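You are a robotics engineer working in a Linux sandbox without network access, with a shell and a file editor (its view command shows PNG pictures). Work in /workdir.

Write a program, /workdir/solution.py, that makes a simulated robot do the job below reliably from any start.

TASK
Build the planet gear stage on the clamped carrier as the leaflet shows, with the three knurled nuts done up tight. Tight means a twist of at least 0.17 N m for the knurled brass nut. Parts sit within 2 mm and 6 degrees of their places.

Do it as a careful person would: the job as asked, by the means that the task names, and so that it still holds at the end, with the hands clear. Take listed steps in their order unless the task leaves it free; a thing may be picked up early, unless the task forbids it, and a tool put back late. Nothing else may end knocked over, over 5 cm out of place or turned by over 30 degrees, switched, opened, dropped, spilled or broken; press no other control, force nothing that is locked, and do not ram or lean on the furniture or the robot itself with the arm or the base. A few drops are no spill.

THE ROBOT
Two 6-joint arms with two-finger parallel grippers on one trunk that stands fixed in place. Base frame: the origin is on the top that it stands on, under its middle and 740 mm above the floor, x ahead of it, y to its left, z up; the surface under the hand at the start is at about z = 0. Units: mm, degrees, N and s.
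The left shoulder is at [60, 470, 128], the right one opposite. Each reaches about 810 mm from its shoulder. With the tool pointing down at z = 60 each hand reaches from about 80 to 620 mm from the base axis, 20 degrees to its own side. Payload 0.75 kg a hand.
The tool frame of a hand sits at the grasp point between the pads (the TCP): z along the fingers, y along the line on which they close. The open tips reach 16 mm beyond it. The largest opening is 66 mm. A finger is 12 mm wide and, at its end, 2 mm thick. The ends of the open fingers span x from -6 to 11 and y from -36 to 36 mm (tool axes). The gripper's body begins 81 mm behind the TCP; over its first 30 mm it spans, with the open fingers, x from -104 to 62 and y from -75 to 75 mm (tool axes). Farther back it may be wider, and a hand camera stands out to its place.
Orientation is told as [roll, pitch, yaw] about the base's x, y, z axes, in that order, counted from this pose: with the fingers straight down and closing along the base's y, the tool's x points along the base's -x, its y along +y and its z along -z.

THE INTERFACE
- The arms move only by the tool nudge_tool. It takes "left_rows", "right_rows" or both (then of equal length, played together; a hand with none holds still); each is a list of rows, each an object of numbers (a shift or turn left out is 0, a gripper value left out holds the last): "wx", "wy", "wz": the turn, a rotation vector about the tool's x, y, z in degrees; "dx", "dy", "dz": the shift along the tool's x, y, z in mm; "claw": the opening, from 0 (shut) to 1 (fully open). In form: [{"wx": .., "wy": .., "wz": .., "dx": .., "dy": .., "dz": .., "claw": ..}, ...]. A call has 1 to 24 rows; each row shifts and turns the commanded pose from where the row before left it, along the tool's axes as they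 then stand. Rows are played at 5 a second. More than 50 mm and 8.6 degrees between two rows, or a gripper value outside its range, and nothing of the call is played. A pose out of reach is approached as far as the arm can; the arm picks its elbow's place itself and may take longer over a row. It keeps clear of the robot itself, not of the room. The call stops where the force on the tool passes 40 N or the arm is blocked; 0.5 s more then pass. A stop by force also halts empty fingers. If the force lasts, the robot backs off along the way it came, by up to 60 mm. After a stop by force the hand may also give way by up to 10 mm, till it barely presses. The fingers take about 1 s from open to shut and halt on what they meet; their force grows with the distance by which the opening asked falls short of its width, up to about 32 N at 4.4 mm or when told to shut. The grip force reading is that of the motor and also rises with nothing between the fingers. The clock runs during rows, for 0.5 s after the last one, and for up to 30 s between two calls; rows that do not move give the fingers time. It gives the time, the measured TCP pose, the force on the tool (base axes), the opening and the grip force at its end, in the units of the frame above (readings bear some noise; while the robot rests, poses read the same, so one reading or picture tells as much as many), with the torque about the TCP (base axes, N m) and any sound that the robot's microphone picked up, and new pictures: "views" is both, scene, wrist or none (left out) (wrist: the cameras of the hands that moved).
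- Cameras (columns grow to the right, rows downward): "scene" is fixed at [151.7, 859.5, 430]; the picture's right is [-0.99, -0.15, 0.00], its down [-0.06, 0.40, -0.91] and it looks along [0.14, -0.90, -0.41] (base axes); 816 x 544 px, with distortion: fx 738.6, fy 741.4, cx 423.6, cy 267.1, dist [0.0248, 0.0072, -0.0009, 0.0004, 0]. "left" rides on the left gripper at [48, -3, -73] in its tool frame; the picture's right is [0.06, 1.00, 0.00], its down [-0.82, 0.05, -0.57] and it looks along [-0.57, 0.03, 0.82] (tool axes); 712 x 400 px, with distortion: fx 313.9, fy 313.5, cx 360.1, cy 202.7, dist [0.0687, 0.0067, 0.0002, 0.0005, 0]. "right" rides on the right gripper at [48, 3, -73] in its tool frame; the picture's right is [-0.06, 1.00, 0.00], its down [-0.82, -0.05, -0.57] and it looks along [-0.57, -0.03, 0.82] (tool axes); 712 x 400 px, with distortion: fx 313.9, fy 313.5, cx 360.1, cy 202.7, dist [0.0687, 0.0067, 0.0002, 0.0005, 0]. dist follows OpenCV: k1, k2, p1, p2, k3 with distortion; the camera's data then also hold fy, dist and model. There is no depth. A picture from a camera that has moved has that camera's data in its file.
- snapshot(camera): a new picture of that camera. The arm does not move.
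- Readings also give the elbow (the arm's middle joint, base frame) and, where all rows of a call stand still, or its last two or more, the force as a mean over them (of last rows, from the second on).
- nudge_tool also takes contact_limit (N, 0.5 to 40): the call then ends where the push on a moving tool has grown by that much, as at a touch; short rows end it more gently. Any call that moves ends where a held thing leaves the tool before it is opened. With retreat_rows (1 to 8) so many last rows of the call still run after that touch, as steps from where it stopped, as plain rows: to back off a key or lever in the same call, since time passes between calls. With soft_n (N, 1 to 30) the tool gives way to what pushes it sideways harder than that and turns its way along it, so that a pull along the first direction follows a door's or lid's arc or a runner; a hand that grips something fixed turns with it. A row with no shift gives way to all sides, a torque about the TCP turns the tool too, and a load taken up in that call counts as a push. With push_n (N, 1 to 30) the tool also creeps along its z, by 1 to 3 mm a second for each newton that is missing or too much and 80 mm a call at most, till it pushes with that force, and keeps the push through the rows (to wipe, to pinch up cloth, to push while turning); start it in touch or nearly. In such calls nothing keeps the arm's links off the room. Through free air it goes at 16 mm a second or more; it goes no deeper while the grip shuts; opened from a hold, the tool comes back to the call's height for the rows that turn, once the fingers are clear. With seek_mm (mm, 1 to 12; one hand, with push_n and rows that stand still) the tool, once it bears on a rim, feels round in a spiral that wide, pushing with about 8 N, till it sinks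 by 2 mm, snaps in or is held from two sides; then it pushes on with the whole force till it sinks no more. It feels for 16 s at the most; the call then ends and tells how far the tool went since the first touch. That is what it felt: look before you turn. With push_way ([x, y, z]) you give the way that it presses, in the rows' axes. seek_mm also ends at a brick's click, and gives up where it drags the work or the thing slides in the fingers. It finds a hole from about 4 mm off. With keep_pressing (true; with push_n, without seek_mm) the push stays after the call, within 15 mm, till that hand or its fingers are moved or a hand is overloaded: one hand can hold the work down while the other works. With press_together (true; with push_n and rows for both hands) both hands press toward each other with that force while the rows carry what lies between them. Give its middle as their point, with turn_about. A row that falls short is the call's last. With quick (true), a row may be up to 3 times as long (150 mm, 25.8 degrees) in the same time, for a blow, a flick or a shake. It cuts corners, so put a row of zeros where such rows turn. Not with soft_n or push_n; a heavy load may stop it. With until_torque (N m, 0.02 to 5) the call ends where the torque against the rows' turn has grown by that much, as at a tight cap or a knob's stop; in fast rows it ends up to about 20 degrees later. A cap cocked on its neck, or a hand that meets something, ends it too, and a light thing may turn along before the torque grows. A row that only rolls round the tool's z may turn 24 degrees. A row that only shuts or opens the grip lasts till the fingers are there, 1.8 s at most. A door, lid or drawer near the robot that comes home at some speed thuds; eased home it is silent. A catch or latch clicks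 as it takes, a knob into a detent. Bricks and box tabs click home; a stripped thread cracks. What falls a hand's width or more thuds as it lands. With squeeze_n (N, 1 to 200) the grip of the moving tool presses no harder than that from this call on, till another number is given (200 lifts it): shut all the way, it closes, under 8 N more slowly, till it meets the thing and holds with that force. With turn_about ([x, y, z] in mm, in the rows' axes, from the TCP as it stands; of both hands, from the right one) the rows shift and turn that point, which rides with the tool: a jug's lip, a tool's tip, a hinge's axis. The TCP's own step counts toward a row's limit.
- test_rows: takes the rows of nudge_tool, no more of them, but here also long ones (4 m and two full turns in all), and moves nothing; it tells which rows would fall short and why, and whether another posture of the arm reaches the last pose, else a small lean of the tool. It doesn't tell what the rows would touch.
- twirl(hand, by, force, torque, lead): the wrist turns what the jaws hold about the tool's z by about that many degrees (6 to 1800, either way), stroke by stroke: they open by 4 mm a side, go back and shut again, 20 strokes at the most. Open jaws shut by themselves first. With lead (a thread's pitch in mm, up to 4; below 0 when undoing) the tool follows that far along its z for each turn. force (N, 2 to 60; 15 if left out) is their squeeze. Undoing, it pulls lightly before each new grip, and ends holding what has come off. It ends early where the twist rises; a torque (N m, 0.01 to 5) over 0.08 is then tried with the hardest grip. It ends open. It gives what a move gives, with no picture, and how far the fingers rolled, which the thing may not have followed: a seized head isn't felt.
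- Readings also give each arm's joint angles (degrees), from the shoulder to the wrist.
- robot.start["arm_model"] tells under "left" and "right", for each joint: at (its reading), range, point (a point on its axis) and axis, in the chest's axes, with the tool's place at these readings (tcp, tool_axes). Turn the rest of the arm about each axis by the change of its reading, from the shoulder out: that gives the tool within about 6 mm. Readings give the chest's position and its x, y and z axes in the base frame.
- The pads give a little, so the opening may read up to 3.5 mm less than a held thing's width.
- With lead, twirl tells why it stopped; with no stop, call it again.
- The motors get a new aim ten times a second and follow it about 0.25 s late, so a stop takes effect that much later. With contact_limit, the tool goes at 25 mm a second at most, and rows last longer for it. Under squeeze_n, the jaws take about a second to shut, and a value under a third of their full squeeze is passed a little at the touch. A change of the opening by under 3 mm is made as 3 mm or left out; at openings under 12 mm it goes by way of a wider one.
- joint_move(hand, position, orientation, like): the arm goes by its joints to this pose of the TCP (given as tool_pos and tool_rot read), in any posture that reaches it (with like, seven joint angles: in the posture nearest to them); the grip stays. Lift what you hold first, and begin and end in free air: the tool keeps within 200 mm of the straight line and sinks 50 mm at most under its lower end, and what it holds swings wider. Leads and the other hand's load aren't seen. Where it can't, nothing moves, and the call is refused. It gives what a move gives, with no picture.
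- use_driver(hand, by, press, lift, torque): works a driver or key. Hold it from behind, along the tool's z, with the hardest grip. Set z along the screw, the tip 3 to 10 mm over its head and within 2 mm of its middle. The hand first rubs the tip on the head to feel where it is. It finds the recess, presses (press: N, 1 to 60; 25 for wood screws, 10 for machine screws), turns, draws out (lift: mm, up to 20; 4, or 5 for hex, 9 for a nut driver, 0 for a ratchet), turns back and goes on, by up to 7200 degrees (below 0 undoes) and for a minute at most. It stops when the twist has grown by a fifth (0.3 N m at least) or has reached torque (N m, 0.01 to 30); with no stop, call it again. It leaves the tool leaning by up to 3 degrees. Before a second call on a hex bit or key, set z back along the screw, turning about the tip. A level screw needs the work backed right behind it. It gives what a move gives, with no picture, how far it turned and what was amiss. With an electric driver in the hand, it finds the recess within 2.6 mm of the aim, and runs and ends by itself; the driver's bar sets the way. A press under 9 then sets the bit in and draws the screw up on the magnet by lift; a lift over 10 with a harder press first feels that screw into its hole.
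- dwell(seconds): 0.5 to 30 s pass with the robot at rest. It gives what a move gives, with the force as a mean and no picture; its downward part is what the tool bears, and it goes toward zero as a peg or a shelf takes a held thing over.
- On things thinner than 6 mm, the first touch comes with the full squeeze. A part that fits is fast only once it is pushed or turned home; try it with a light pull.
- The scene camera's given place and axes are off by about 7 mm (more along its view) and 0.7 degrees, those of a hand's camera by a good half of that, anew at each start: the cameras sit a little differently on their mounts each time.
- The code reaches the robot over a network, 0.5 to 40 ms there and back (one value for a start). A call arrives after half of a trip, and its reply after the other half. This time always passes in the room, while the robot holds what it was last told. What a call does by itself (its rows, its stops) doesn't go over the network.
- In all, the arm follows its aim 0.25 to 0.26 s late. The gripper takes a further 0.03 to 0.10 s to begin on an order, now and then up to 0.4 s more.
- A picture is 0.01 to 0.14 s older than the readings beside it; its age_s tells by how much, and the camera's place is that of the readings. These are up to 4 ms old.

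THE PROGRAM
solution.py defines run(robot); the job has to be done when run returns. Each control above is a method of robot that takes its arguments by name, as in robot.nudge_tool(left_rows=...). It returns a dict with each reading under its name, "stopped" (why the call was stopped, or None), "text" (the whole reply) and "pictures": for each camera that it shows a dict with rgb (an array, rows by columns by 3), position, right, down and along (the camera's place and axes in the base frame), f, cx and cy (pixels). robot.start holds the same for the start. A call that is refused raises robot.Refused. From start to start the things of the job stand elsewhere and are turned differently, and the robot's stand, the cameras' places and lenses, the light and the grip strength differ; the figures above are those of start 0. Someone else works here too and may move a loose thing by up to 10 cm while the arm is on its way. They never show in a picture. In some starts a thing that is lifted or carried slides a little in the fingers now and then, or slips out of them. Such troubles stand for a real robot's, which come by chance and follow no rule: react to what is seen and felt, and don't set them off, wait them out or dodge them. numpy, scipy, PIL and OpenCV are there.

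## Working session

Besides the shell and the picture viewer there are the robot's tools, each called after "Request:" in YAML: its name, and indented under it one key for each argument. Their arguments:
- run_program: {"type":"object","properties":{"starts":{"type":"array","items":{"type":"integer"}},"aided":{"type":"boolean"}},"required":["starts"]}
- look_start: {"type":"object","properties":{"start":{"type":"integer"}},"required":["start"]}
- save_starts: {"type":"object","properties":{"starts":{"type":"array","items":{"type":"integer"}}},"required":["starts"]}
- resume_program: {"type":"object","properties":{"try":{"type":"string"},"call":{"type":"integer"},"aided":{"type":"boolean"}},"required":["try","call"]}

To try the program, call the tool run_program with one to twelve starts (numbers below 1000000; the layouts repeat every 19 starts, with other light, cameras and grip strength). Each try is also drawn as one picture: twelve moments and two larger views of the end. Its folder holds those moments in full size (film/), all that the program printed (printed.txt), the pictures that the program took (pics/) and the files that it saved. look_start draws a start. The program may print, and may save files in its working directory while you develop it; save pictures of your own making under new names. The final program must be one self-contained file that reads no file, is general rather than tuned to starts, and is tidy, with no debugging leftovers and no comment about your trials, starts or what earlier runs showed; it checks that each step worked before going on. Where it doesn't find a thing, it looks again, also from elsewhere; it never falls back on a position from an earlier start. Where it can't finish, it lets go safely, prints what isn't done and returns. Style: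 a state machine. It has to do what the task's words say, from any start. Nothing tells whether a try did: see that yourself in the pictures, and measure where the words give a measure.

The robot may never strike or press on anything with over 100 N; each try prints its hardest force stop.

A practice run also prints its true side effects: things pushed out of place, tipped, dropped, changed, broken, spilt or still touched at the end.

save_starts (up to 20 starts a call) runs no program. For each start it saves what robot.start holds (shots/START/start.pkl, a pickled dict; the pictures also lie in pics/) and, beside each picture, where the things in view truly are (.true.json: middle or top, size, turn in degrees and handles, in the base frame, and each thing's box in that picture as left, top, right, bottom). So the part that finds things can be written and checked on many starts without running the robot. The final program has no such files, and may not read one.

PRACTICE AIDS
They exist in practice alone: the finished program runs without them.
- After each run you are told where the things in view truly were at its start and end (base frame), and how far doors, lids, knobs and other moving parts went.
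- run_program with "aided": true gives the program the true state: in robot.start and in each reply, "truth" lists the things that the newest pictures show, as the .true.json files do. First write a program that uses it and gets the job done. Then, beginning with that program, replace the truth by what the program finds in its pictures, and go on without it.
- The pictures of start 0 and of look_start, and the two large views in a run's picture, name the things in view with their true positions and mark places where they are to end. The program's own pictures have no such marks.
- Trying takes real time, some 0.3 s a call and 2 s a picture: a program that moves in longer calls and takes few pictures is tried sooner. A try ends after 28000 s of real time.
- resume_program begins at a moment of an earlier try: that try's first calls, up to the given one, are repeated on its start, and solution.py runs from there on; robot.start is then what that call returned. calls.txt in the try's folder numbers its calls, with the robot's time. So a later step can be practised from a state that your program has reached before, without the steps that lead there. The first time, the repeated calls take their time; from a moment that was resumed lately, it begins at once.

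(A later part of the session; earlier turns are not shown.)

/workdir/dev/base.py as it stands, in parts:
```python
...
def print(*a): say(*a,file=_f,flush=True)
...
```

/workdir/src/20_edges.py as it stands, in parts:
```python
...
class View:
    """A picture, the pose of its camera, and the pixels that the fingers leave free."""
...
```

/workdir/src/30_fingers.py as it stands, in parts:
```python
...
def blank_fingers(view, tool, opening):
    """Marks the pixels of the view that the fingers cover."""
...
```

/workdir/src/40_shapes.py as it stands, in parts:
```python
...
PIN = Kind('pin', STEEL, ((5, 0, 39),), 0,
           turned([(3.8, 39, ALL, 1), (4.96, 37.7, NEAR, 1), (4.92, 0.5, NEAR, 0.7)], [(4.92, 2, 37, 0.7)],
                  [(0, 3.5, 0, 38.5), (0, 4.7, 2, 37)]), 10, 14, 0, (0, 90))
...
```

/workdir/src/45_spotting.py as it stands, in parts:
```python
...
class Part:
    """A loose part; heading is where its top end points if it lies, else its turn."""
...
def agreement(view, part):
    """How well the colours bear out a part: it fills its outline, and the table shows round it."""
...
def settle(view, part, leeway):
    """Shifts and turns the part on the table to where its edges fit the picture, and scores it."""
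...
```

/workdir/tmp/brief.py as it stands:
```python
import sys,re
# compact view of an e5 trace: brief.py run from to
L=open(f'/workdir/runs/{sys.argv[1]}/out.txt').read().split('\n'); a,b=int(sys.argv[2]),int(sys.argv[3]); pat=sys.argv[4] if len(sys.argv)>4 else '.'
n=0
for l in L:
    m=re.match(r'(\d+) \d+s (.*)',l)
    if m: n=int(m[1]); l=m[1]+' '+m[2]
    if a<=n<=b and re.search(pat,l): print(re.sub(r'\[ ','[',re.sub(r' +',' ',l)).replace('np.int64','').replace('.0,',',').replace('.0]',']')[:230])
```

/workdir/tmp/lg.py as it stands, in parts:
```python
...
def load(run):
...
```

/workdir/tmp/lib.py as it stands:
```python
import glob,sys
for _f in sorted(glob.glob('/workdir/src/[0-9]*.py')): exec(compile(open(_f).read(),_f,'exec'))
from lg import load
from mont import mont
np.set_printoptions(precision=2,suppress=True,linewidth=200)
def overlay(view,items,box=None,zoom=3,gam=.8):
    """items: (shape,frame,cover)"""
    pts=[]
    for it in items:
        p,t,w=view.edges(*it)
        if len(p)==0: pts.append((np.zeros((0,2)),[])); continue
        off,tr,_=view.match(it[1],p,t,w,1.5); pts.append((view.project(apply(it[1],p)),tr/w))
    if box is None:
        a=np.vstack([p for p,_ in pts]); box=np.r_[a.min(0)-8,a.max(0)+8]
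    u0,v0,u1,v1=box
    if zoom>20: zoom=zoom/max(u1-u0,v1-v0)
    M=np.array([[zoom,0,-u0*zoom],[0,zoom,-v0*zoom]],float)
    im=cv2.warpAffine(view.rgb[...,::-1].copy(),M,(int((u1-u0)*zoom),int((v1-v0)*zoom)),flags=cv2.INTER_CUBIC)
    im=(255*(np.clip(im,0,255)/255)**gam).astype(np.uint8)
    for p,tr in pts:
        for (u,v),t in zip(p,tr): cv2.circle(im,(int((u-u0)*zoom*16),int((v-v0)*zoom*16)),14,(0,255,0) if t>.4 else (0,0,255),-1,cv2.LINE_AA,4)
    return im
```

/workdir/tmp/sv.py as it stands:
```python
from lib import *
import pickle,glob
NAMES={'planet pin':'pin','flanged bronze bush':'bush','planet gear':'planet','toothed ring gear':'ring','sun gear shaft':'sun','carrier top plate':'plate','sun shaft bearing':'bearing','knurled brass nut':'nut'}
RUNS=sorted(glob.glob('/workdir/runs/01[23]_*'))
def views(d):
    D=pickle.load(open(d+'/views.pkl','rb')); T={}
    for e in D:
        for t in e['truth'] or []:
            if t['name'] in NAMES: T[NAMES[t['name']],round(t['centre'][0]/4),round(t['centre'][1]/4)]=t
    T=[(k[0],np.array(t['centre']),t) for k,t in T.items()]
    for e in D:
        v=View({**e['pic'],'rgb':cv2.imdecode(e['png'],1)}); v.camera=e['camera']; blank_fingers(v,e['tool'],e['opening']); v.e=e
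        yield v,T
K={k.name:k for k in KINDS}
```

```bash
cd /workdir; python tmp/brief.py 014_start100 158 176 | cut -c1-170; ls runs/014_start100/pics | sed -n '60,100p' | tr '\n' ' '
```

```text
158 grip 21 -> 20.8
158 STATE CHECK 5
159 see car 0.57 n638 [0. -0. 0. -0.] 
159 placed 0.49 n103 [-0.5 0.3 1.2 0.8 0. 0. ] TRUE [271. 2.] [24, 43] t0
159 placed 0.53 n111 [-0.7 0.4 4.2 -0.3 0.7 0. ] TRUE [271. 2.] [24, 43] t0
159 STATE PRESS 5
161 dip [-0.7 1.1 -1.9] F [0.9 -2.8 2.7]
162 dip [-0.5 0.5 1.1] F [0.3 -1.1 3.7]
163 dip [-0.3 -0.8 8.3] F [3. -5.5 15.9]
163 STATE CHECK 5
164 see car 0.57 n606 [0.1 -0. 0.1 -0. ] 
164 placed 0.53 n100 [-0.3 -0. 1.2 0.7 0.5 -0. ] TRUE [272. 2.] [24, 43] t0
164 placed 0.54 n103 [-0.5 0. 3.6 0.5 0.2 -0. ] TRUE [272. 2.] [24, 43] t0
164 STATE PRESS 5
166 dip [-1.8 0.2 -0.1] F [2.1 -3.9 3.5]
167 dip r [0.7 1.1 -0.8] F [-0.7 1.6 3. ]
168 dip [0.6 -0.3 1.1] F [1.3 -2.4 4.3]
169 dip [0.6 -0.8 13.5] F [2. -1.7 21.1]
169 STATE CHECK 5
170 see car 0.56 n607 [0. -0. -0. 0.] 
170 placed 0.57 n99 [-0.4 -0.1 2.2 0.1 0.7 -0. ] TRUE [272. 1.] [24, 43] t0
170 placed 0.57 n106 [-0.6 -0. 4.1 0.3 0.5 -0. ] TRUE [272. 1.] [24, 43] t0
170 STATE PRESS 5
172 dip [-0.4 0.5 1.2] F [1.7 -3. 3.6]
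173 dip [-0.1 0.2 1.6] F [1. -2. 4.4]
174 dip [3.6 -1.5 12.2] F [0.7 -1. 10.5]
174 STATE CHECK 5
175 see car 0.51 n616 [0.1 -0.1 0. -0. ] 
175 placed 0.14 n102 [-0.2 -0.2 -0.4 0.4 -0.1 -0. ] TRUE [272. 1.] [90, 110] t0
175 placed 0.16 n105 [-0.2 -0.3 5. -0.2 0.1 -0. ] TRUE [272. 1.] [90, 110] t0
176 see car 0.52 n674 [-0. 0. 0.1 -0. ] 
176 placed 0.24 n85 [2.3 -2.5 5.5 2.2 1.9 0. ] TRUE [273. 0.] [43, 69] t17
176 placed 0.24 n104 [2.1 -2. 9.2 2.8 2.2 0. ] TRUE [273. 0.] [43, 69] t17
055_left.png 056_left.json 056_left.png 058_left.json 058_left.png 059_left.json 059_left.png 065_left.json 065_left.png 066_left.json 066_left.png 067_left.json 067_left.png 069_left.json 069_left.png 071_left.json 071_left.png 072_left.json 072_left.png 074_left.json 074_left.png 075_left.json 075_left.png 080_left.json 080_left.png 082_left.json 082_left.png 083_left.json 083_left.png 084_left.json 084_left.png 087_left.json 087_left.png 088_left.json 088_left.png 089_left.json 089_left.png 090_left.json 090_left.png 096_left.json 096_left.png 
```

```bash
cd /workdir; for r in 97 106; do python tmp/brief.py 014_start$r 0 600 'STATE (CHECK|PRESS|TIGHTEN|CHOOSE)|placed' | awk '/STATE/{s=$3" "$4; next} {if (s !~ /TIGHTEN/) print s, $0}' | sed 's/placed //; s/TRUE//' | cut -c1-110 | paste - - | awk '{print}' | sed 's/\t.*\(0\.[0-9][0-9] n\)/ | \1/' | sed -E 's/ \[[0-9. -]+\] \[([0-9]+), [0-9]+\] t[0-9]+ \|/ z\1 |/' | cut -c1-130; done
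```

```text
CHECK 0 41 0.66 n48 [-0.4 -0.1 -1. 0.1 0.1 0. ]  z12 | 0.57 n54 [-0.5 0.3 2.4 -1.1 0.3 -0. ]  [262. -25.] [12, 51] t0
CHECK 1 54 0.78 n49 [0.2 -0.1 -0.4 0.1 0.1 -0. ]  z12 | 0.69 n52 [0.4 0.1 2.4 -0.6 0.7 0. ]  [222. -1.] [12, 51] t0
CHECK 2 68 0.41 n53 [-0.5 -0.4 0.1 -0.6 1. -0. ]  z12 | 0.34 n60 [-0.5 -0.4 5. -0.5 1.4 0. ]  [222. -48.] [12, 51] t0
CHECK 3 84 0.53 n84 [-0.4 -0.1 1.1 -0. 0.5 -0. ]  z24 | 0.56 n93 [-0.4 0.4 2.8 -0.3 0.6 0. ]  [262. -25.] [24, 43] t0
CHECK 4 110 0.50 n79 [0.4 -0.2 -0.5 -0.1 -0.6 -0. ]  z24 | 0.55 n91 [0.2 -0. 3.1 -0.1 0.7 -0. ]  [221. -2.] [24, 43] t0
CHECK 4 115 0.54 n89 [0.4 -0.3 1. 0.4 0.6 -0. ]  z24 | 0.55 n92 [0.6 -0.1 3.2 -0.3 0.9 -0. ]  [222. -2.] [24, 43] t0
CHECK 4 120 0.55 n87 [0.3 0. 0.9 0.3 0.3 -0. ]  z24 | 0.56 n93 [0.8 0.5 3.3 -0.1 0.1 0. ]  [222. -2.] [24, 43] t0
CHECK 4 126 0.63 n87 [0.2 -0.2 1.4 0. 0.6 -0. ]  z24 | 0.62 n92 [0.6 0.2 3.2 -0.1 0.5 -0. ]  [222. -2.] [24, 43] t0
CHECK 5 159 0.52 n92 [-0.5 0.6 1.2 0.3 -1.1 -0. ]  z24 | 0.57 n93 [-1. 0.7 3.4 -0. -1.2 -0. ]  [222. -48.] [24, 43] t0
CHECK 5 165 0.52 n84 [-0.6 0.2 1.2 0.3 -0.4 -0. ]  z24 | 0.54 n89 [-1.1 0.4 3.4 -0.1 -0.9 -0. ]  [221. -48.] [24, 43] t0
CHECK 5 171 0.58 n90 [-0.5 0.2 0.9 -0.1 -1. -0. ]  z24 | 0.60 n93 [-1. 0.4 2.9 -0.1 -1.3 0. ]  [222. -48.] [24, 43] t0
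CHECK 6 185 0.80 n64 [-0.6 0.1 -0.2 0.2 -0. 0. ]  z26 | 0.79 n68 [-0.5 0.3 0.5 0.4 -0.2 0. ]  [262. -25.] [26, 42] t0
CHECK 7 201 0.83 n68 [-0. -0.4 -0.6 0.2 -0.1 -0. ]  z26 | 0.80 n69 [-0.3 -0.4 0.1 0.1 0.2 -0. ]  [221. -2.] [26, 42] t0
CHECK 8 228 0.87 n67 [0.2 -0.3 -0. 0.3 0.3 -0. ]  z26 | 0.84 n67 [-0.1 -0.2 0.7 0.4 0.5 -0. ]  [222. -49.] [26, 42] t0
CHECK 9 242 0.80 n142 [-1. -0.9 -2. 0.2 -0.2 0. ]  z24 | 0.48 n159 [1.2 -3.8 2.4 0.3 0.8 0. ]  [235. -26.] [24, 42] t0
CHECK 10 258 0.44 n108 [0.4 0.1 0.1 -0.5 -0.5 -0. ]  z14 | 0.44 n110 [-0. -0. 3.1 -0.4 -0.9 -0. ]  [235. -25.] [14, 68] t0
CHECK 11 273 0.52 n417 [-0.6 -0.1 -0.4 0.7 -0.6 0.4]  z44 | 0.50 n431 [-0.8 -0.2 0.1 -0. -0.9 0.4]  [235. -25.] [44, 61] t0
CHECK 12 287 0.73 n135 [0.4 0.2 -1.5 -0.8 0.9 -0. ]  z54 | 0.71 n151 [0.2 0.1 -1.1 -0.8 1. -0. ]  [235. -25.] [54, 62] t0
CHECK 13 340 0.58 n107 [0.3 -0.5 -1.5 -1.3 0.3 0. ]  z52 | 0.52 n109 [0.4 -0. -0.7 -1. 0. 0. ]  [250. 0.] [52, 74] t0
CHECK 14 411 0.62 n109 [-0.6 -0. -0.8 -0.4 1.3 -0. ]  z52 | 0.60 n109 [-0.3 0.1 -0.3 -0.4 1. 0. ]  [206. -25.] [52, 74] t0
CHECK 15 495 0.64 n108 [-0.6 0. -0.7 -0.1 0.3 -0. ]  z52 | 0.61 n108 [-0.5 0.1 -0.3 -0.3 0.3 -0. ]  [250. -50.] [52, 74] t0
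CHECK 0 44 0.63 n50 [-0.1 -0. -0.7 -0.1 -0. -0. ]  z12 | 0.45 n50 [-1.7 0.9 0.3 -2.6 -4.5 0. ]  [412. 25.] [12, 51] t0
CHECK 1 57 0.45 n51 [0. 0.1 -0.1 0.6 0.2 -0. ]  z12 | 0.44 n56 [-0.4 0.1 3.1 1. -0.6 0. ]  [372. 48.] [12, 51] t0
CHECK 2 73 0.63 n50 [-0.1 -0.1 -0.5 0. 0.3 -0. ]  z12 | 0.53 n55 [0.2 -0.5 3.2 0.7 0. 0. ]  [371. 1.] [12, 51] t0
CHECK 3 88 0.65 n92 [-0.2 -0.3 1. -1.3 -0.7 0. ]  z24 | 0.62 n97 [-0.4 0.1 2.9 -1.4 -0.4 0. ]  [412. 25.] [24, 43] t0
CHECK 4 104 0.74 n99 [0.1 -0. 2. 0.5 -0.5 0. ]  z24 | 0.76 n100 [0.2 -0. 3.7 0.4 -0.3 0. ]  [371. 48.] [24, 43] t0
CHECK 4 109 0.70 n75 [0.4 -0. 2. 0.2 -1. -0. ]  z24 | 0.74 n76 [0.4 0.1 4. 0.2 -0.8 0. ]  [372. 48.] [24, 43] t0
CHECK 4 114 0.73 n73 [0.4 0.1 0.4 0.1 -0.7 -0. ]  z24 | 0.71 n76 [0.3 0.2 3.3 0.1 -0.6 -0. ]  [372. 48.] [24, 43] t0
CHECK 5 140 0.63 n92 [-0.7 0.2 1.5 -0.2 -0.2 -0. ]  z24 | 0.64 n94 [-1. 0.2 3. -0.2 0.2 -0. ]  [371. 2.] [24, 43] t0
CHECK 6 153 0.90 n70 [-0.4 -0. -0.6 0.1 -0.1 0. ]  z26 | 0.88 n70 [-0.4 0.2 -0.1 0.4 -0. 0. ]  [412. 25.] [26, 42] t0
CHECK 7 167 0.90 n67 [-0.2 0.1 -0.7 0. -0. 0. ]  z26 | 0.88 n67 [-0.4 0. -0.1 -0. 0.3 0. ]  [371. 49.] [26, 42] t0
CHECK 8 181 0.87 n69 [-0.1 -0. -0.7 0. 0.1 0. ]  z26 | 0.86 n69 [-0.3 0. -0.1 0. 0.4 0. ]  [371. 1.] [26, 42] t0
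CHECK 9 198 0.74 n164 [0. 0.1 -1.6 0.1 0.1 0. ]  z24 | 0.41 n181 [-4.1 -0.2 3.1 1. -0.7 -0. ]  [384. 25.] [24, 42] t0
CHECK 10 217 0.64 n113 [0.1 0.2 0.6 1. -0.8 0. ]  z14 | 0.63 n113 [-0. -0. 1.7 1.3 -1.1 0. ]  [385. 25.] [14, 68] t1
CHECK 11 231 0.57 n504 [0.4 -0.6 0.6 0.2 -0.2 -0.4]  z44 | 0.55 n507 [0.3 -0.7 0.7 0.1 -0.4 -0.3]  [385. 25.] [44, 61] t0
CHECK 12 248 0.73 n140 [0.3 0.2 -0.6 0.3 0.9 0. ]  z54 | 0.70 n152 [0.1 0.2 -0.2 0.1 1. 0. ]  [385. 25.] [54, 62] t0
CHECK 13 323 0.62 n107 [-0.3 -0. -0.7 -0.3 -0.4 0. ]  z52 | 0.60 n108 [-0.2 0.2 -0.1 -0.3 -0.5 -0. ]  [400. 50.] [52, 74] t0
CHECK 14 408 0.68 n107 [0.1 -0.2 -1.2 -0.1 -0.9 -0. ]  z52 | 0.65 n107 [-0.1 -0.1 -0.7 -0. -0.9 -0. ]  [356. 25.] [52, 74] t0
CHECK 15 439 0.59 n114 [0.1 0.6 4.6 0.6 -0.2 0. ]  z57 | 0.60 n114 [0. 0.5 4.9 0.6 -0.2 0. ]  [399. 0.] [57, 79] t0
CHECK 15 455 0.60 n117 [0.3 0.4 4.5 0.3 -0.4 -0. ]  z57 | 0.57 n118 [0.2 0.4 4.9 0.4 -0.4 -0. ]  [400. 0.] [57, 79] t0
CHECK 15 532 0.76 n108 [-0.4 0.1 0.2 0. 0.1 0. ]  z53 | 0.73 n111 [-0.3 0.2 0.5 0. -0. 0. ]  [400. 0.] [53, 75] t0
```

```bash
cd /workdir; python tmp/brief.py 014_start106 409 540 | grep -v 'see car' | cut -c1-125 | sed -E 's/ F \[.*//'
```

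```text
411 found []
411 see part 0.82 n67 [0.6 0.6 -0.2 0. ] TRUE [547. -75.] [0, 22] t0
412 see part 0.66 n128 [-1.3 -0.4 -0.1 0. ] TRUE [547. -75.] [0, 22] t0
412 STATE GRASP 15
413 dip [0.1 -1.1 -1.4]
413 see part 0.58 n153 [-0.3 -0.1 -0.1 0. ] TRUE [547. -75.] [0, 22] t0
414 grip 0 -> 22.3
415 held 0.57/0.62 n97 [-0. 0.1 -0.1 0.1 -1.1 0.2]
415 STATE CARRY 15
416 held 0.61/0.63 n105 [0.4 -0.2 -0.4 0. 1. 0. ]
417 held 0.62/0.62 n105 [0.2 0. -0.2 0.1 0.2 0.1]
417 STATE INSERT 15
418 dip r [-0.3 -0.5 -5.5] h -1.6 off 0.9 tilt 0.9
418 held 0.61/0.61 n104 [0. -0. -0. 0. 0. 0.]
419 dip [0.2 0.1 -1.5] h -6.5 off 0.1 tilt 0.5
419 STATE START_NUT 15
420 dip [0.2 0. 2.9] h -6.6 off 0.2 tilt 0.1
421 swing -54 True twist 0.03 open 22.3 z 78.9
422 grip 34 -> 34.4
422 STATE TIGHTEN 15
422 STROKES right 4.61 160.00 12.00
425 placed 0.61 n140 [-0.6 0.7 4.8 -0.1 0.4 0. ] TRUE [400. 0.] [58, 80] t0
426 dip [-4.3 -2.5 -10.7]
427 dip r [-0.7 -1.5 -3.1]
428 dip r [0.6 -0.7 2.2]
429 dip r [0.1 -1.1 -0.9]
430 grip 0 -> 22.1
432 swing -168 True twist 0.07 open 22.1 z 84.4
433 grip 34 -> 34.2
434 STOP stopped in row 17 (right hand): the force on the tool passed its limit at 40 N (the readings are from after th []
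434 swing 180 False twist -0.04 open 34.4 z 73.3
435 placed 0.53 n169 [-0. 0.6 4.7 0.5 0.2 -0. ] TRUE [400. 0.] [57, 79] t0
436 STOP stopped in row 4 (right hand): the force on the tool passed its limit at 40 N (the readings are from after the []
436 SETBACK 1 the right arm was stopped on its way down at [418. 4.1 74.2]
436 STATE BACK_OFF 15
438 STATE CHECK 15
439 placed 0.59 n114 [0.1 0.6 4.6 0.6 -0.2 0. ] TRUE [399. 0.] [57, 79] t0
439 placed 0.60 n114 [0. 0.5 4.9 0.6 -0.2 0. ] TRUE [399. 0.] [57, 79] t0
439 STATE TIGHTEN 15
439 STROKES right 4.61 160.00 12.00
440 placed 0.66 n141 [-0.6 0.9 4.4 0.4 0.7 0. ] TRUE [399. 0.] [57, 79] t0
441 dip [-1.8 -1.4 -14.4]
442 dip r [-0.9 -0.4 3.6]
443 dip r [0.7 -0.8 5.7]
444 dip r [-0.1 0.3 2.2]
445 dip r [-0.9 -0.6 -3.1]
446 grip 0 -> 22.5
448 swing -171 True twist -0.03 open 22.5 z 81.2
449 grip 34 -> 33.5
450 STOP stopped in row 15 (right hand): the force on the tool passed its limit at 40 N (the readings are from after th []
450 swing 183 False twist -0.00 open 33.7 z 70.6
451 placed 0.59 n159 [0.3 0.7 4.3 0.6 -0. -0. ] TRUE [400. 0.] [57, 79] t0
452 STOP stopped in row 4 (right hand): the force on the tool passed its limit at 40 N (the readings are from after the []
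452 SETBACK 2 the right arm was stopped on its way down at [417.5 0.5 71.8]
452 STATE BACK_OFF 15
454 STATE CHECK 15
455 placed 0.60 n117 [0.3 0.4 4.5 0.3 -0.4 -0. ] TRUE [400. 0.] [57, 79] t0
455 placed 0.57 n118 [0.2 0.4 4.9 0.4 -0.4 -0. ] TRUE [400. 0.] [57, 79] t0
455 STATE TIGHTEN 15
455 STROKES left 5.03 150.00 8.00
457 placed 0.61 n122 [0.2 0.3 4.4 0.8 -0.7 -0. ] TRUE [400. 0.] [57, 79] t0
458 dip [2.7 -2.1 -7.7]
459 dip r [0.7 -1.2 5.3]
460 dip r [-0.1 -0.5 5.1]
461 dip r [-0.1 -0.5 -1.9]
462 dip r [-0. -0.2 0.4]
463 grip 0 -> 22.1
465 swing -165 True twist 0.03 open 22.0 z 85.2
466 grip 34 -> 34.0
468 swing 177 True twist -0.04 open 34.0 z 89.0
468 placed 0.60 n150 [0.1 0.5 3.9 0.3 -0.4 0. ] TRUE [400. 0.] [56, 78] t0
469 dip r [-1.1 -0.3 -6.2]
470 dip r [1. -0.5 6.6]
471 dip r [0.7 0.4 1.5]
472 grip 0 -> 22.5
474 swing -165 True twist 0.04 open 22.5 z 86.0
475 grip 34 -> 34.6
477 swing 180 True twist -0.05 open 34.6 z 86.7
477 placed 0.59 n151 [0.1 0.7 3.4 0.2 -0.7 -0. ] TRUE [400. 0.] [56, 78] t0
478 dip r [-0.4 0.3 0.8]
479 grip 0 -> 22.1
481 swing -165 True twist 0.07 open 22.1 z 83.6
482 grip 34 -> 34.2
484 swing 180 True twist -0.03 open 34.2 z 85.1
484 placed 0.58 n153 [0.1 0.6 3. 0.2 -0.7 -0. ] TRUE [400. 0.] [56, 78] t0
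485 dip r [0.1 -1.2 -1.7]
486 dip r [-0.2 0.1 -1.8]
487 dip r [0.9 -0. 1.2]
488 grip 0 -> 22.1
490 swing -165 True twist 0.05 open 22.1 z 84.7
491 grip 34 -> 34.2
493 swing 177 True twist -0.03 open 34.2 z 87.4
493 placed 0.57 n150 [0.2 0.5 2.5 -0.3 -0.9 -0. ] TRUE [400. 0.] [55, 77] t0
494 dip r [-1.2 -0.7 -3.8]
495 dip r [0.7 -1.1 8.5]
496 dip [-0.5 -0.3 -0. ]
497 grip 0 -> 22.5
499 swing -168 True twist -0.00 open 22.3 z 81.0
500 grip 34 -> 34.4
502 swing 186 True twist -0.03 open 34.4 z 83.0
502 placed 0.60 n137 [0.3 0.7 1.9 0.2 -0.6 0. ] TRUE [400. 0.] [55, 77] t0
503 dip r [0.3 0.3 -1.7]
504 dip r [0.4 -0.7 0.2]
505 grip 0 -> 22.1
507 swing -168 True twist 0.05 open 22.1 z 82.4
508 grip 34 -> 34.2
510 swing 183 True twist 0.00 open 34.2 z 82.6
510 placed 0.60 n132 [0.1 0.8 1.5 0.4 -0.4 0. ] TRUE [400. 0.] [54, 76] t0
511 dip r [-0.3 0.6 -0. ]
512 grip 0 -> 22.3
514 swing -168 True twist 0.07 open 22.1 z 81.9
515 grip 34 -> 34.2
517 swing 183 True twist -0.02 open 34.2 z 81.9
517 placed 0.62 n139 [0.1 0.8 1.3 0.7 -0.4 -0. ] TRUE [399. 0.] [54, 76] t0
518 dip r [0.1 0.1 -0.2]
519 grip 0 -> 22.5
521 swing -168 True twist -0.00 open 22.3 z 80.4
522 grip 34 -> 34.4
524 swing 186 True twist -0.00 open 34.4 z 82.5
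524 placed 0.61 n153 [0.1 0.5 0.9 0.2 -0.8 0. ] TRUE [400. 0.] [53, 75] t0
525 dip r [-0.3 -0. -1. ]
526 grip 0 -> 22.3
528 swing -168 True twist 0.06 open 22.3 z 80.4
529 grip 34 -> 34.4
529 SETBACK 3 the left hand cannot reach [401. -3. 78.] at [401. -3.4 78.1]
529 STATE BACK_OFF 15
531 STATE CHECK 15
532 placed 0.76 n108 [-0.4 0.1 0.2 0. 0.1 0. ] TRUE [400. 0.] [53, 75] t0
532 placed 0.73 n111 [-0.3 0.2 0.5 0. -0. 0. ] TRUE [400. 0.] [53, 75] t0
532 STATE TIGHTEN 15
532 STROKES left 4.75 140.00 8.00
534 placed 0.59 n132 [0.1 0.8 0.2 0.5 -0.1 0. ] TRUE [400. 0.] [53, 75] t0
535 dip [-1.6 2.6 -3.8]
536 dip r [0.6 0.6 -3.5]
537 dip r [-0.6 -0.5 -3.3]
538 dip r [-0.4 -0.1 -3.5]
539 dip r [-0. -0.1 -2.3]
540 grip 0 -> 22.5
```

```bash
cd /workdir; python tmp/brief.py 014_start106 540 600 | grep -v 'see car' | cut -c1-125 | sed -E 's/ F \[.*//' | tr '\n' ';'; echo; python tmp/brief.py 014_start106 250 325 'swing|twist|placed|STROK' | cut -c1-125 | sed -E 's/ F \[.*//; s/placed.*TRUE//' | tr '\n' ';'; cat runs/014_start106/printed.txt | head -20; ls runs/014_start106 | grep -v ck_ 
```

```text
540 grip 0 -> 22.5;542 swing -174 True twist 0.02 open 22.3 z 77.3;543 grip 34 -> 34.4;545 swing 186 True twist -0.04 open 34.4 z 77.9;545 placed 0.58 n147 [0.2 0.5 -0. 0.1 -0.6 -0. ] TRUE [399. 0.] [53, 75] t0;546 dip r [-0.7 0.4 -3.5];547 dip r [-0.7 -0.2 -0.1];548 grip 0 -> 22.3;550 swing -168 True twist 0.06 open 22.1 z 79.6;551 grip 34 -> 34.2;553 swing 183 True twist 0.02 open 34.2 z 81.4;553 placed 0.57 n140 [0.2 0.5 -0.3 0.2 -0.7 0. ] TRUE [400. 0.] [52, 74] t0;554 dip r [0.2 0.6 -3.4];555 dip r [0.6 -0.9 3.7];556 dip r [0.8 1.2 1.3];557 grip 0 -> 22.0;558 STOP stopped in row 12 (left hand): the torque grew by the amount asked; the commanded pose is now the measured one [];558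 swing -171 False twist -0.12 open 22.0 z 80.8;560 twist 0.10 open 22.0;562 twist 0.17 open 22.0;564 twist 0.18 open 22.0;566 twist 0.16 open 22.1;568 twist 0.16 open 22.1;570 twist 0.15 open 22.1;572 twist 0.09 open 22.0;574 twist 0.11 open 22.1;575 grip 34 -> 34.2;576 swing 99 True twist -0.00 open 34.2 z 87.3;576 placed 0.64 n135 [0.2 0.5 -0.5 0.4 -0.7 -0. ] TRUE [399. 0.] [52, 74] t0;577 dip r [0.1 -1. 3.6];578 dip r [-0.1 -1.4 3. ];579 dip r [0.7 1.2 -2.5];580 dip r [-0.2 0.1 -0.9];581 grip 0 -> 22.3;582 STOP stopped in row 3 (left hand): the torque grew by the amount asked; the commanded pose is now the measured one [];582 swing -168 False twist -0.16 open 22.3 z 79.5;584 twist 0.19 open 22.3;586 twist 0.27 open 22.3;588 twist 0.25 open 22.5;590 twist 0.24 open 22.5;592 twist 0.18 open 22.5;594 twist 0.07 open 22.3;596 twist 0.13 open 22.3;598 twist 0.13 open 22.1;600 twist 0.19 open 22.1;
260 swing -213 True twist 0.00 open 22.5 z 84.7;261 STROKES left 1.56 320.00 0.00;266  [400. 50.] [57, 79] t0;271 swing -324 True twist 0.04 open 22.1 z 82.8;273 swing 327 True twist -0.03 open 34.0 z 78.8;273  [399. 50.] [56, 78] t0;276 swing -324 True twist 0.06 open 22.1 z 81.4;278 swing 327 True twist -0.01 open 34.2 z 77.5;278  [399. 50.] [55, 77] t0;283 swing -324 True twist 0.08 open 22.5 z 79.7;285 swing 327 True twist 0.03 open 34.6 z 78.0;285  [399. 50.] [54, 76] t0;290 swing -324 True twist 0.05 open 22.3 z 76.5;292 swing 327 True twist 0.01 open 34.4 z 76.8;292  [399. 50.] [53, 75] t0;297 swing -321 True twist 0.03 open 22.1 z 78.3;299 swing 324 True twist -0.02 open 34.2 z 77.0;299  [399. 50.] [52, 74] t0;303 swing -324 False twist -0.20 open 22.1 z 78.0;305 twist 0.13 open 22.1;307 twist 0.14 open 21.8;309 twist 0.18 open 22.1;311 twist 0.21 open 22.1;313 twist 0.24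 open 22.1;315 twist 0.25 open 22.1;317 twist 0.27 open 22.1;319 twist 0.28 open 22.1;321 twist 0.31 open 22.3;323  [400. 50.] [52, 74] t0;323  [400. 50.] [52, 74] t0;The stage is built and the three nuts are tight.
3528 1481
calls.txt
film
film.png
log.pkl
out.txt
ov
pics
printed.txt
solution.py
vw
```

```bash
cd /workdir; python tmp/brief.py 014_start96 83 100 'PLAN|SETBACK|found' | head -12 | cut -c1-150; cat tmp/lg.py; cat > tmp/vw.py <<'E'
from sv import *
def vw(run,n):
    e=pickle.load(open(f'/workdir/runs/{run}/vw/{n:04d}.pkl','rb'))
    v=View({**e['pic'],'rgb':cv2.imdecode(e['png'],1)}); v.camera=e['camera']; blank_fingers(v,e['tool'],e['opening']); v.e=e
    return v
def maskpic(v):
    im=v.rgb[...,::-1].copy(); m=im*0.5; m[v.marked]=(255,255,255); m[v.warm]=(0,0,255); m[~v.free]=0
    return np.hstack([im,m]).astype(np.uint8)
E
cd tmp; python - <<'E'
from vw import *
v=vw('014_start96',93); p=Part(PIN,0,np.array([118.,76]))
settle(v,p,8); print(p.place,p.score,agreement(v,p))
a=maskpic(v)
import json
b=cv2.imread('/workdir/runs/014_start100/pics/131_left.png'); j=json.load(open('/workdir/runs/014_start100/pics/131_left.json'))
v2=View({**j,'rgb':b[...,::-1]})
cv2.imwrite('a.png',np.vstack([a,maskpic(v2)]))
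E
```

```text
83 found []
83 SETBACK 1 it was not where it had been seen at [157.1 69.4 142.2]
84 found []
85 found [('pin', 0, 0.76, [118, 75]), ('pin', 90, 0.64, [201, -92])]
85 PLAN pin right cost 5.0 at [118.1 74.7] tilt 0 score 0.51 lean 20 
86 found []
86 SETBACK 2 it was not where it had been seen at [158.9 65.5 143.9]
86 PLAN pin right cost 21.5 at [201.1 -92.1] tilt 90 score 0.39 lean 36 -> [184. -240.] tilt 6 lean 48
87 found [('pin', 90, 0.49, [102, 131]), ('pin', 90, 0.46, [182, -105]), ('pin', 0, 0.43, [86, 157]), ('pin', 90, 0.39, [65, 233]), ('pin', 0, 0.37, [
87 SETBACK 3 it was not where it had been seen at [200.4 -172.3 112.2]
87 PLAN pin left cost 8.9 at [86.2 156.7] tilt 0 score 0.18 lean 20 
89 found []
import pickle,cv2,numpy as np
def load(run):
    log=pickle.load(open(f'/workdir/runs/{run}/log.pkl','rb')); out=[]; last=dict(log[0][2])
    for i,(n,k,o) in enumerate(log):
        last.update({a:b for a,b in o.items() if a!='pictures'})
        for c,p in o.get('pictures',{}).items():
            p=dict(p)
            if p['rgb'].ndim<3: p['rgb']=cv2.imdecode(p['rgb'],1)
            p['cam']=c; p['i']=i; p['read']=dict(last); out.append(p)
    return log,out
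[118.35  78.54] 0.10348357741027696 0.14407443501265993[ WARN:0@0.605] global loadsave.cpp:275 findDecoder imread_('/workdir/runs/014_start100/pics/131_left.png'): can't open/read file: check file path/integrity
Traceback (most recent call last):
  File "<stdin>", line 6, in <module>
FileNotFoundError: [Errno 2] No such file or directory: '/workdir/runs/014_start100/pics/131_left.json'
```

View /workdir/tmp/a.png

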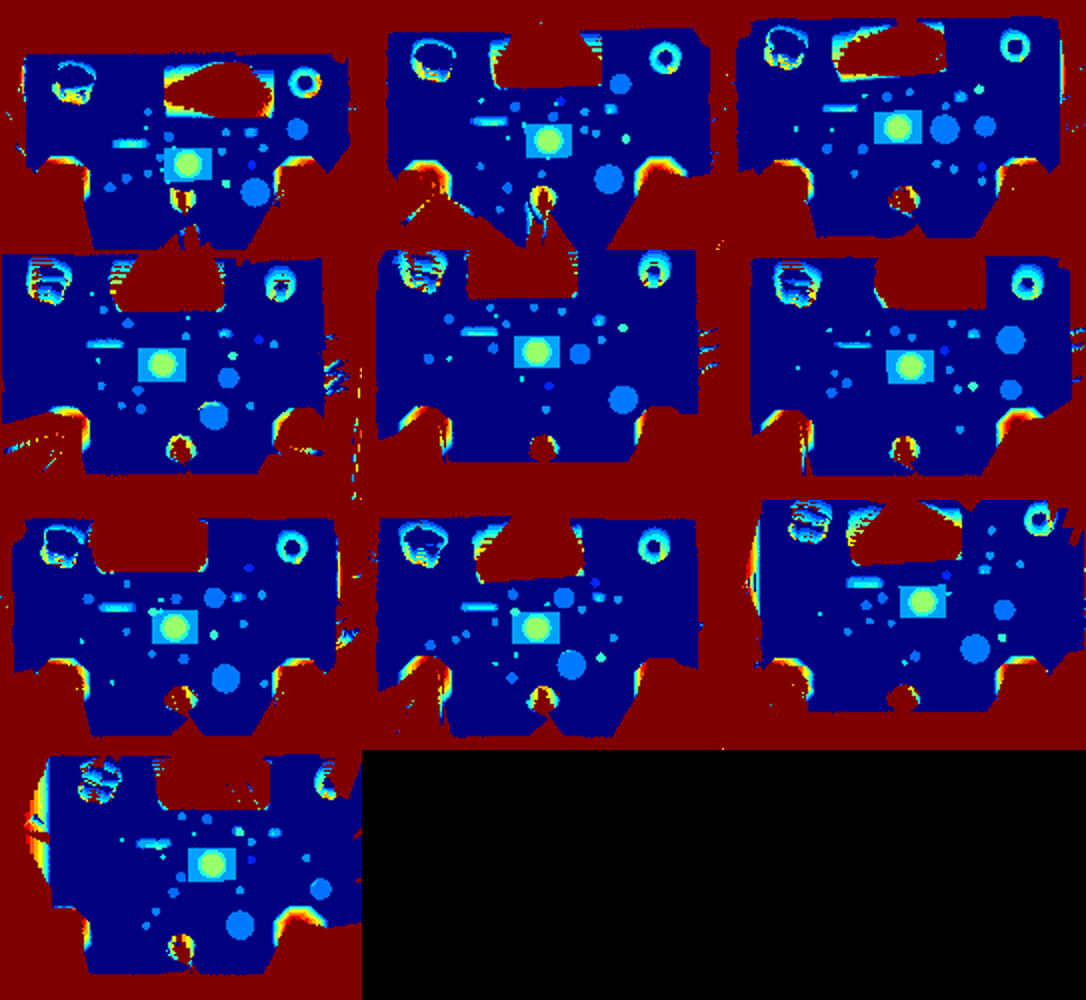

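```bash
cd /workdir/tmp; rm -f a.png; ls ../runs/014_start100/pics | grep -E '^1[23]..*png' | tr '\n' ' '; python - <<'E'
from vw import *
import json,glob
v=vw('014_start96',86)
a=maskpic(v)
f=sorted(glob.glob('/workdir/runs/014_start100/pics/13[0-9]_left.png'))[2]
b=cv2.imread(f); j=json.load(open(f[:-3]+'json'))
v2=View({**j,'rgb':b[...,::-1]})
cv2.imwrite('a.png',cv2.resize(np.vstack([a,maskpic(v2)]),None,fx=.8,fy=.8,interpolation=cv2.INTER_AREA))
E
```

```text
120_right.png 126_right.png 132_right.png 133_right.png 134_right.png 135_right.png Traceback (most recent call last):
  File "<stdin>", line 5, in <module>
IndexError: list index out of range
```

View /workdir/tmp/a.png

```text
The path /workdir/tmp/a.png does not exist. Please provide a valid path.
```

```bash
cd /workdir/tmp; ls ../runs/014_start100/pics | grep -E 'left.png' | tail -42 | tr '\n' ' ' | sed 's/_left.png//g'; echo; sed -n '126,132p' ../runs/014_start100/calls.txt | cut -c1-120
```

```text
089 090 096 097 159 161 162 163 164 165 167 168 169 170 171 172 174 175 176 177 178 179 181 182 183 185 186 187 188 196 201 208 213 214 215 218 219 220 221 222 223 233 
126 340.5 s nudge_tool
127 343.5 s nudge_tool
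128 347.2 s nudge_tool
129 350.7 s nudge_tool
130 354.9 s nudge_tool
131 358.1 s nudge_tool
132 361.9 s nudge_tool
```

```bash
cd /workdir/tmp; rm -f a.png; python - <<'E'
from vw import *
import json,glob
v=vw('014_start96',86)
a=maskpic(v)
f='/workdir/runs/014_start100/pics/165_left.png'
b=cv2.imread(f); j=json.load(open(f[:-3]+'json'))
v2=View({**j,'rgb':b[...,::-1]})
cv2.imwrite('a.png',cv2.resize(np.vstack([a,maskpic(v2)]),None,fx=.8,fy=.8,interpolation=cv2.INTER_AREA))
E
```

```text
(no output)
```

View /workdir/tmp/a.png

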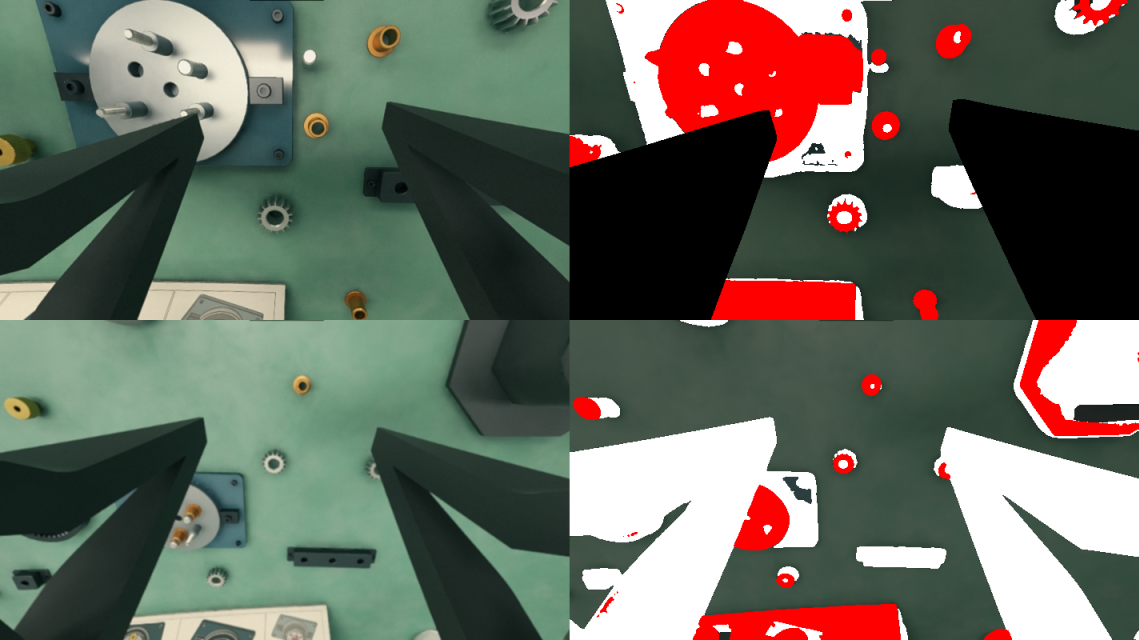

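```bash
cd /workdir/tmp; rm -f a.png; python - <<'E'
from vw import *
import json,glob
f='/workdir/runs/014_start100/pics/164_left.png'
b=cv2.imread(f); j=json.load(open(f[:-3]+'json'))
v2=View({**j,'rgb':b[...,::-1]})
cv2.imwrite('a.png',cv2.resize(maskpic(v2),None,fx=.8,fy=.8,interpolation=cv2.INTER_AREA))
E
```

```text
(no output)
```

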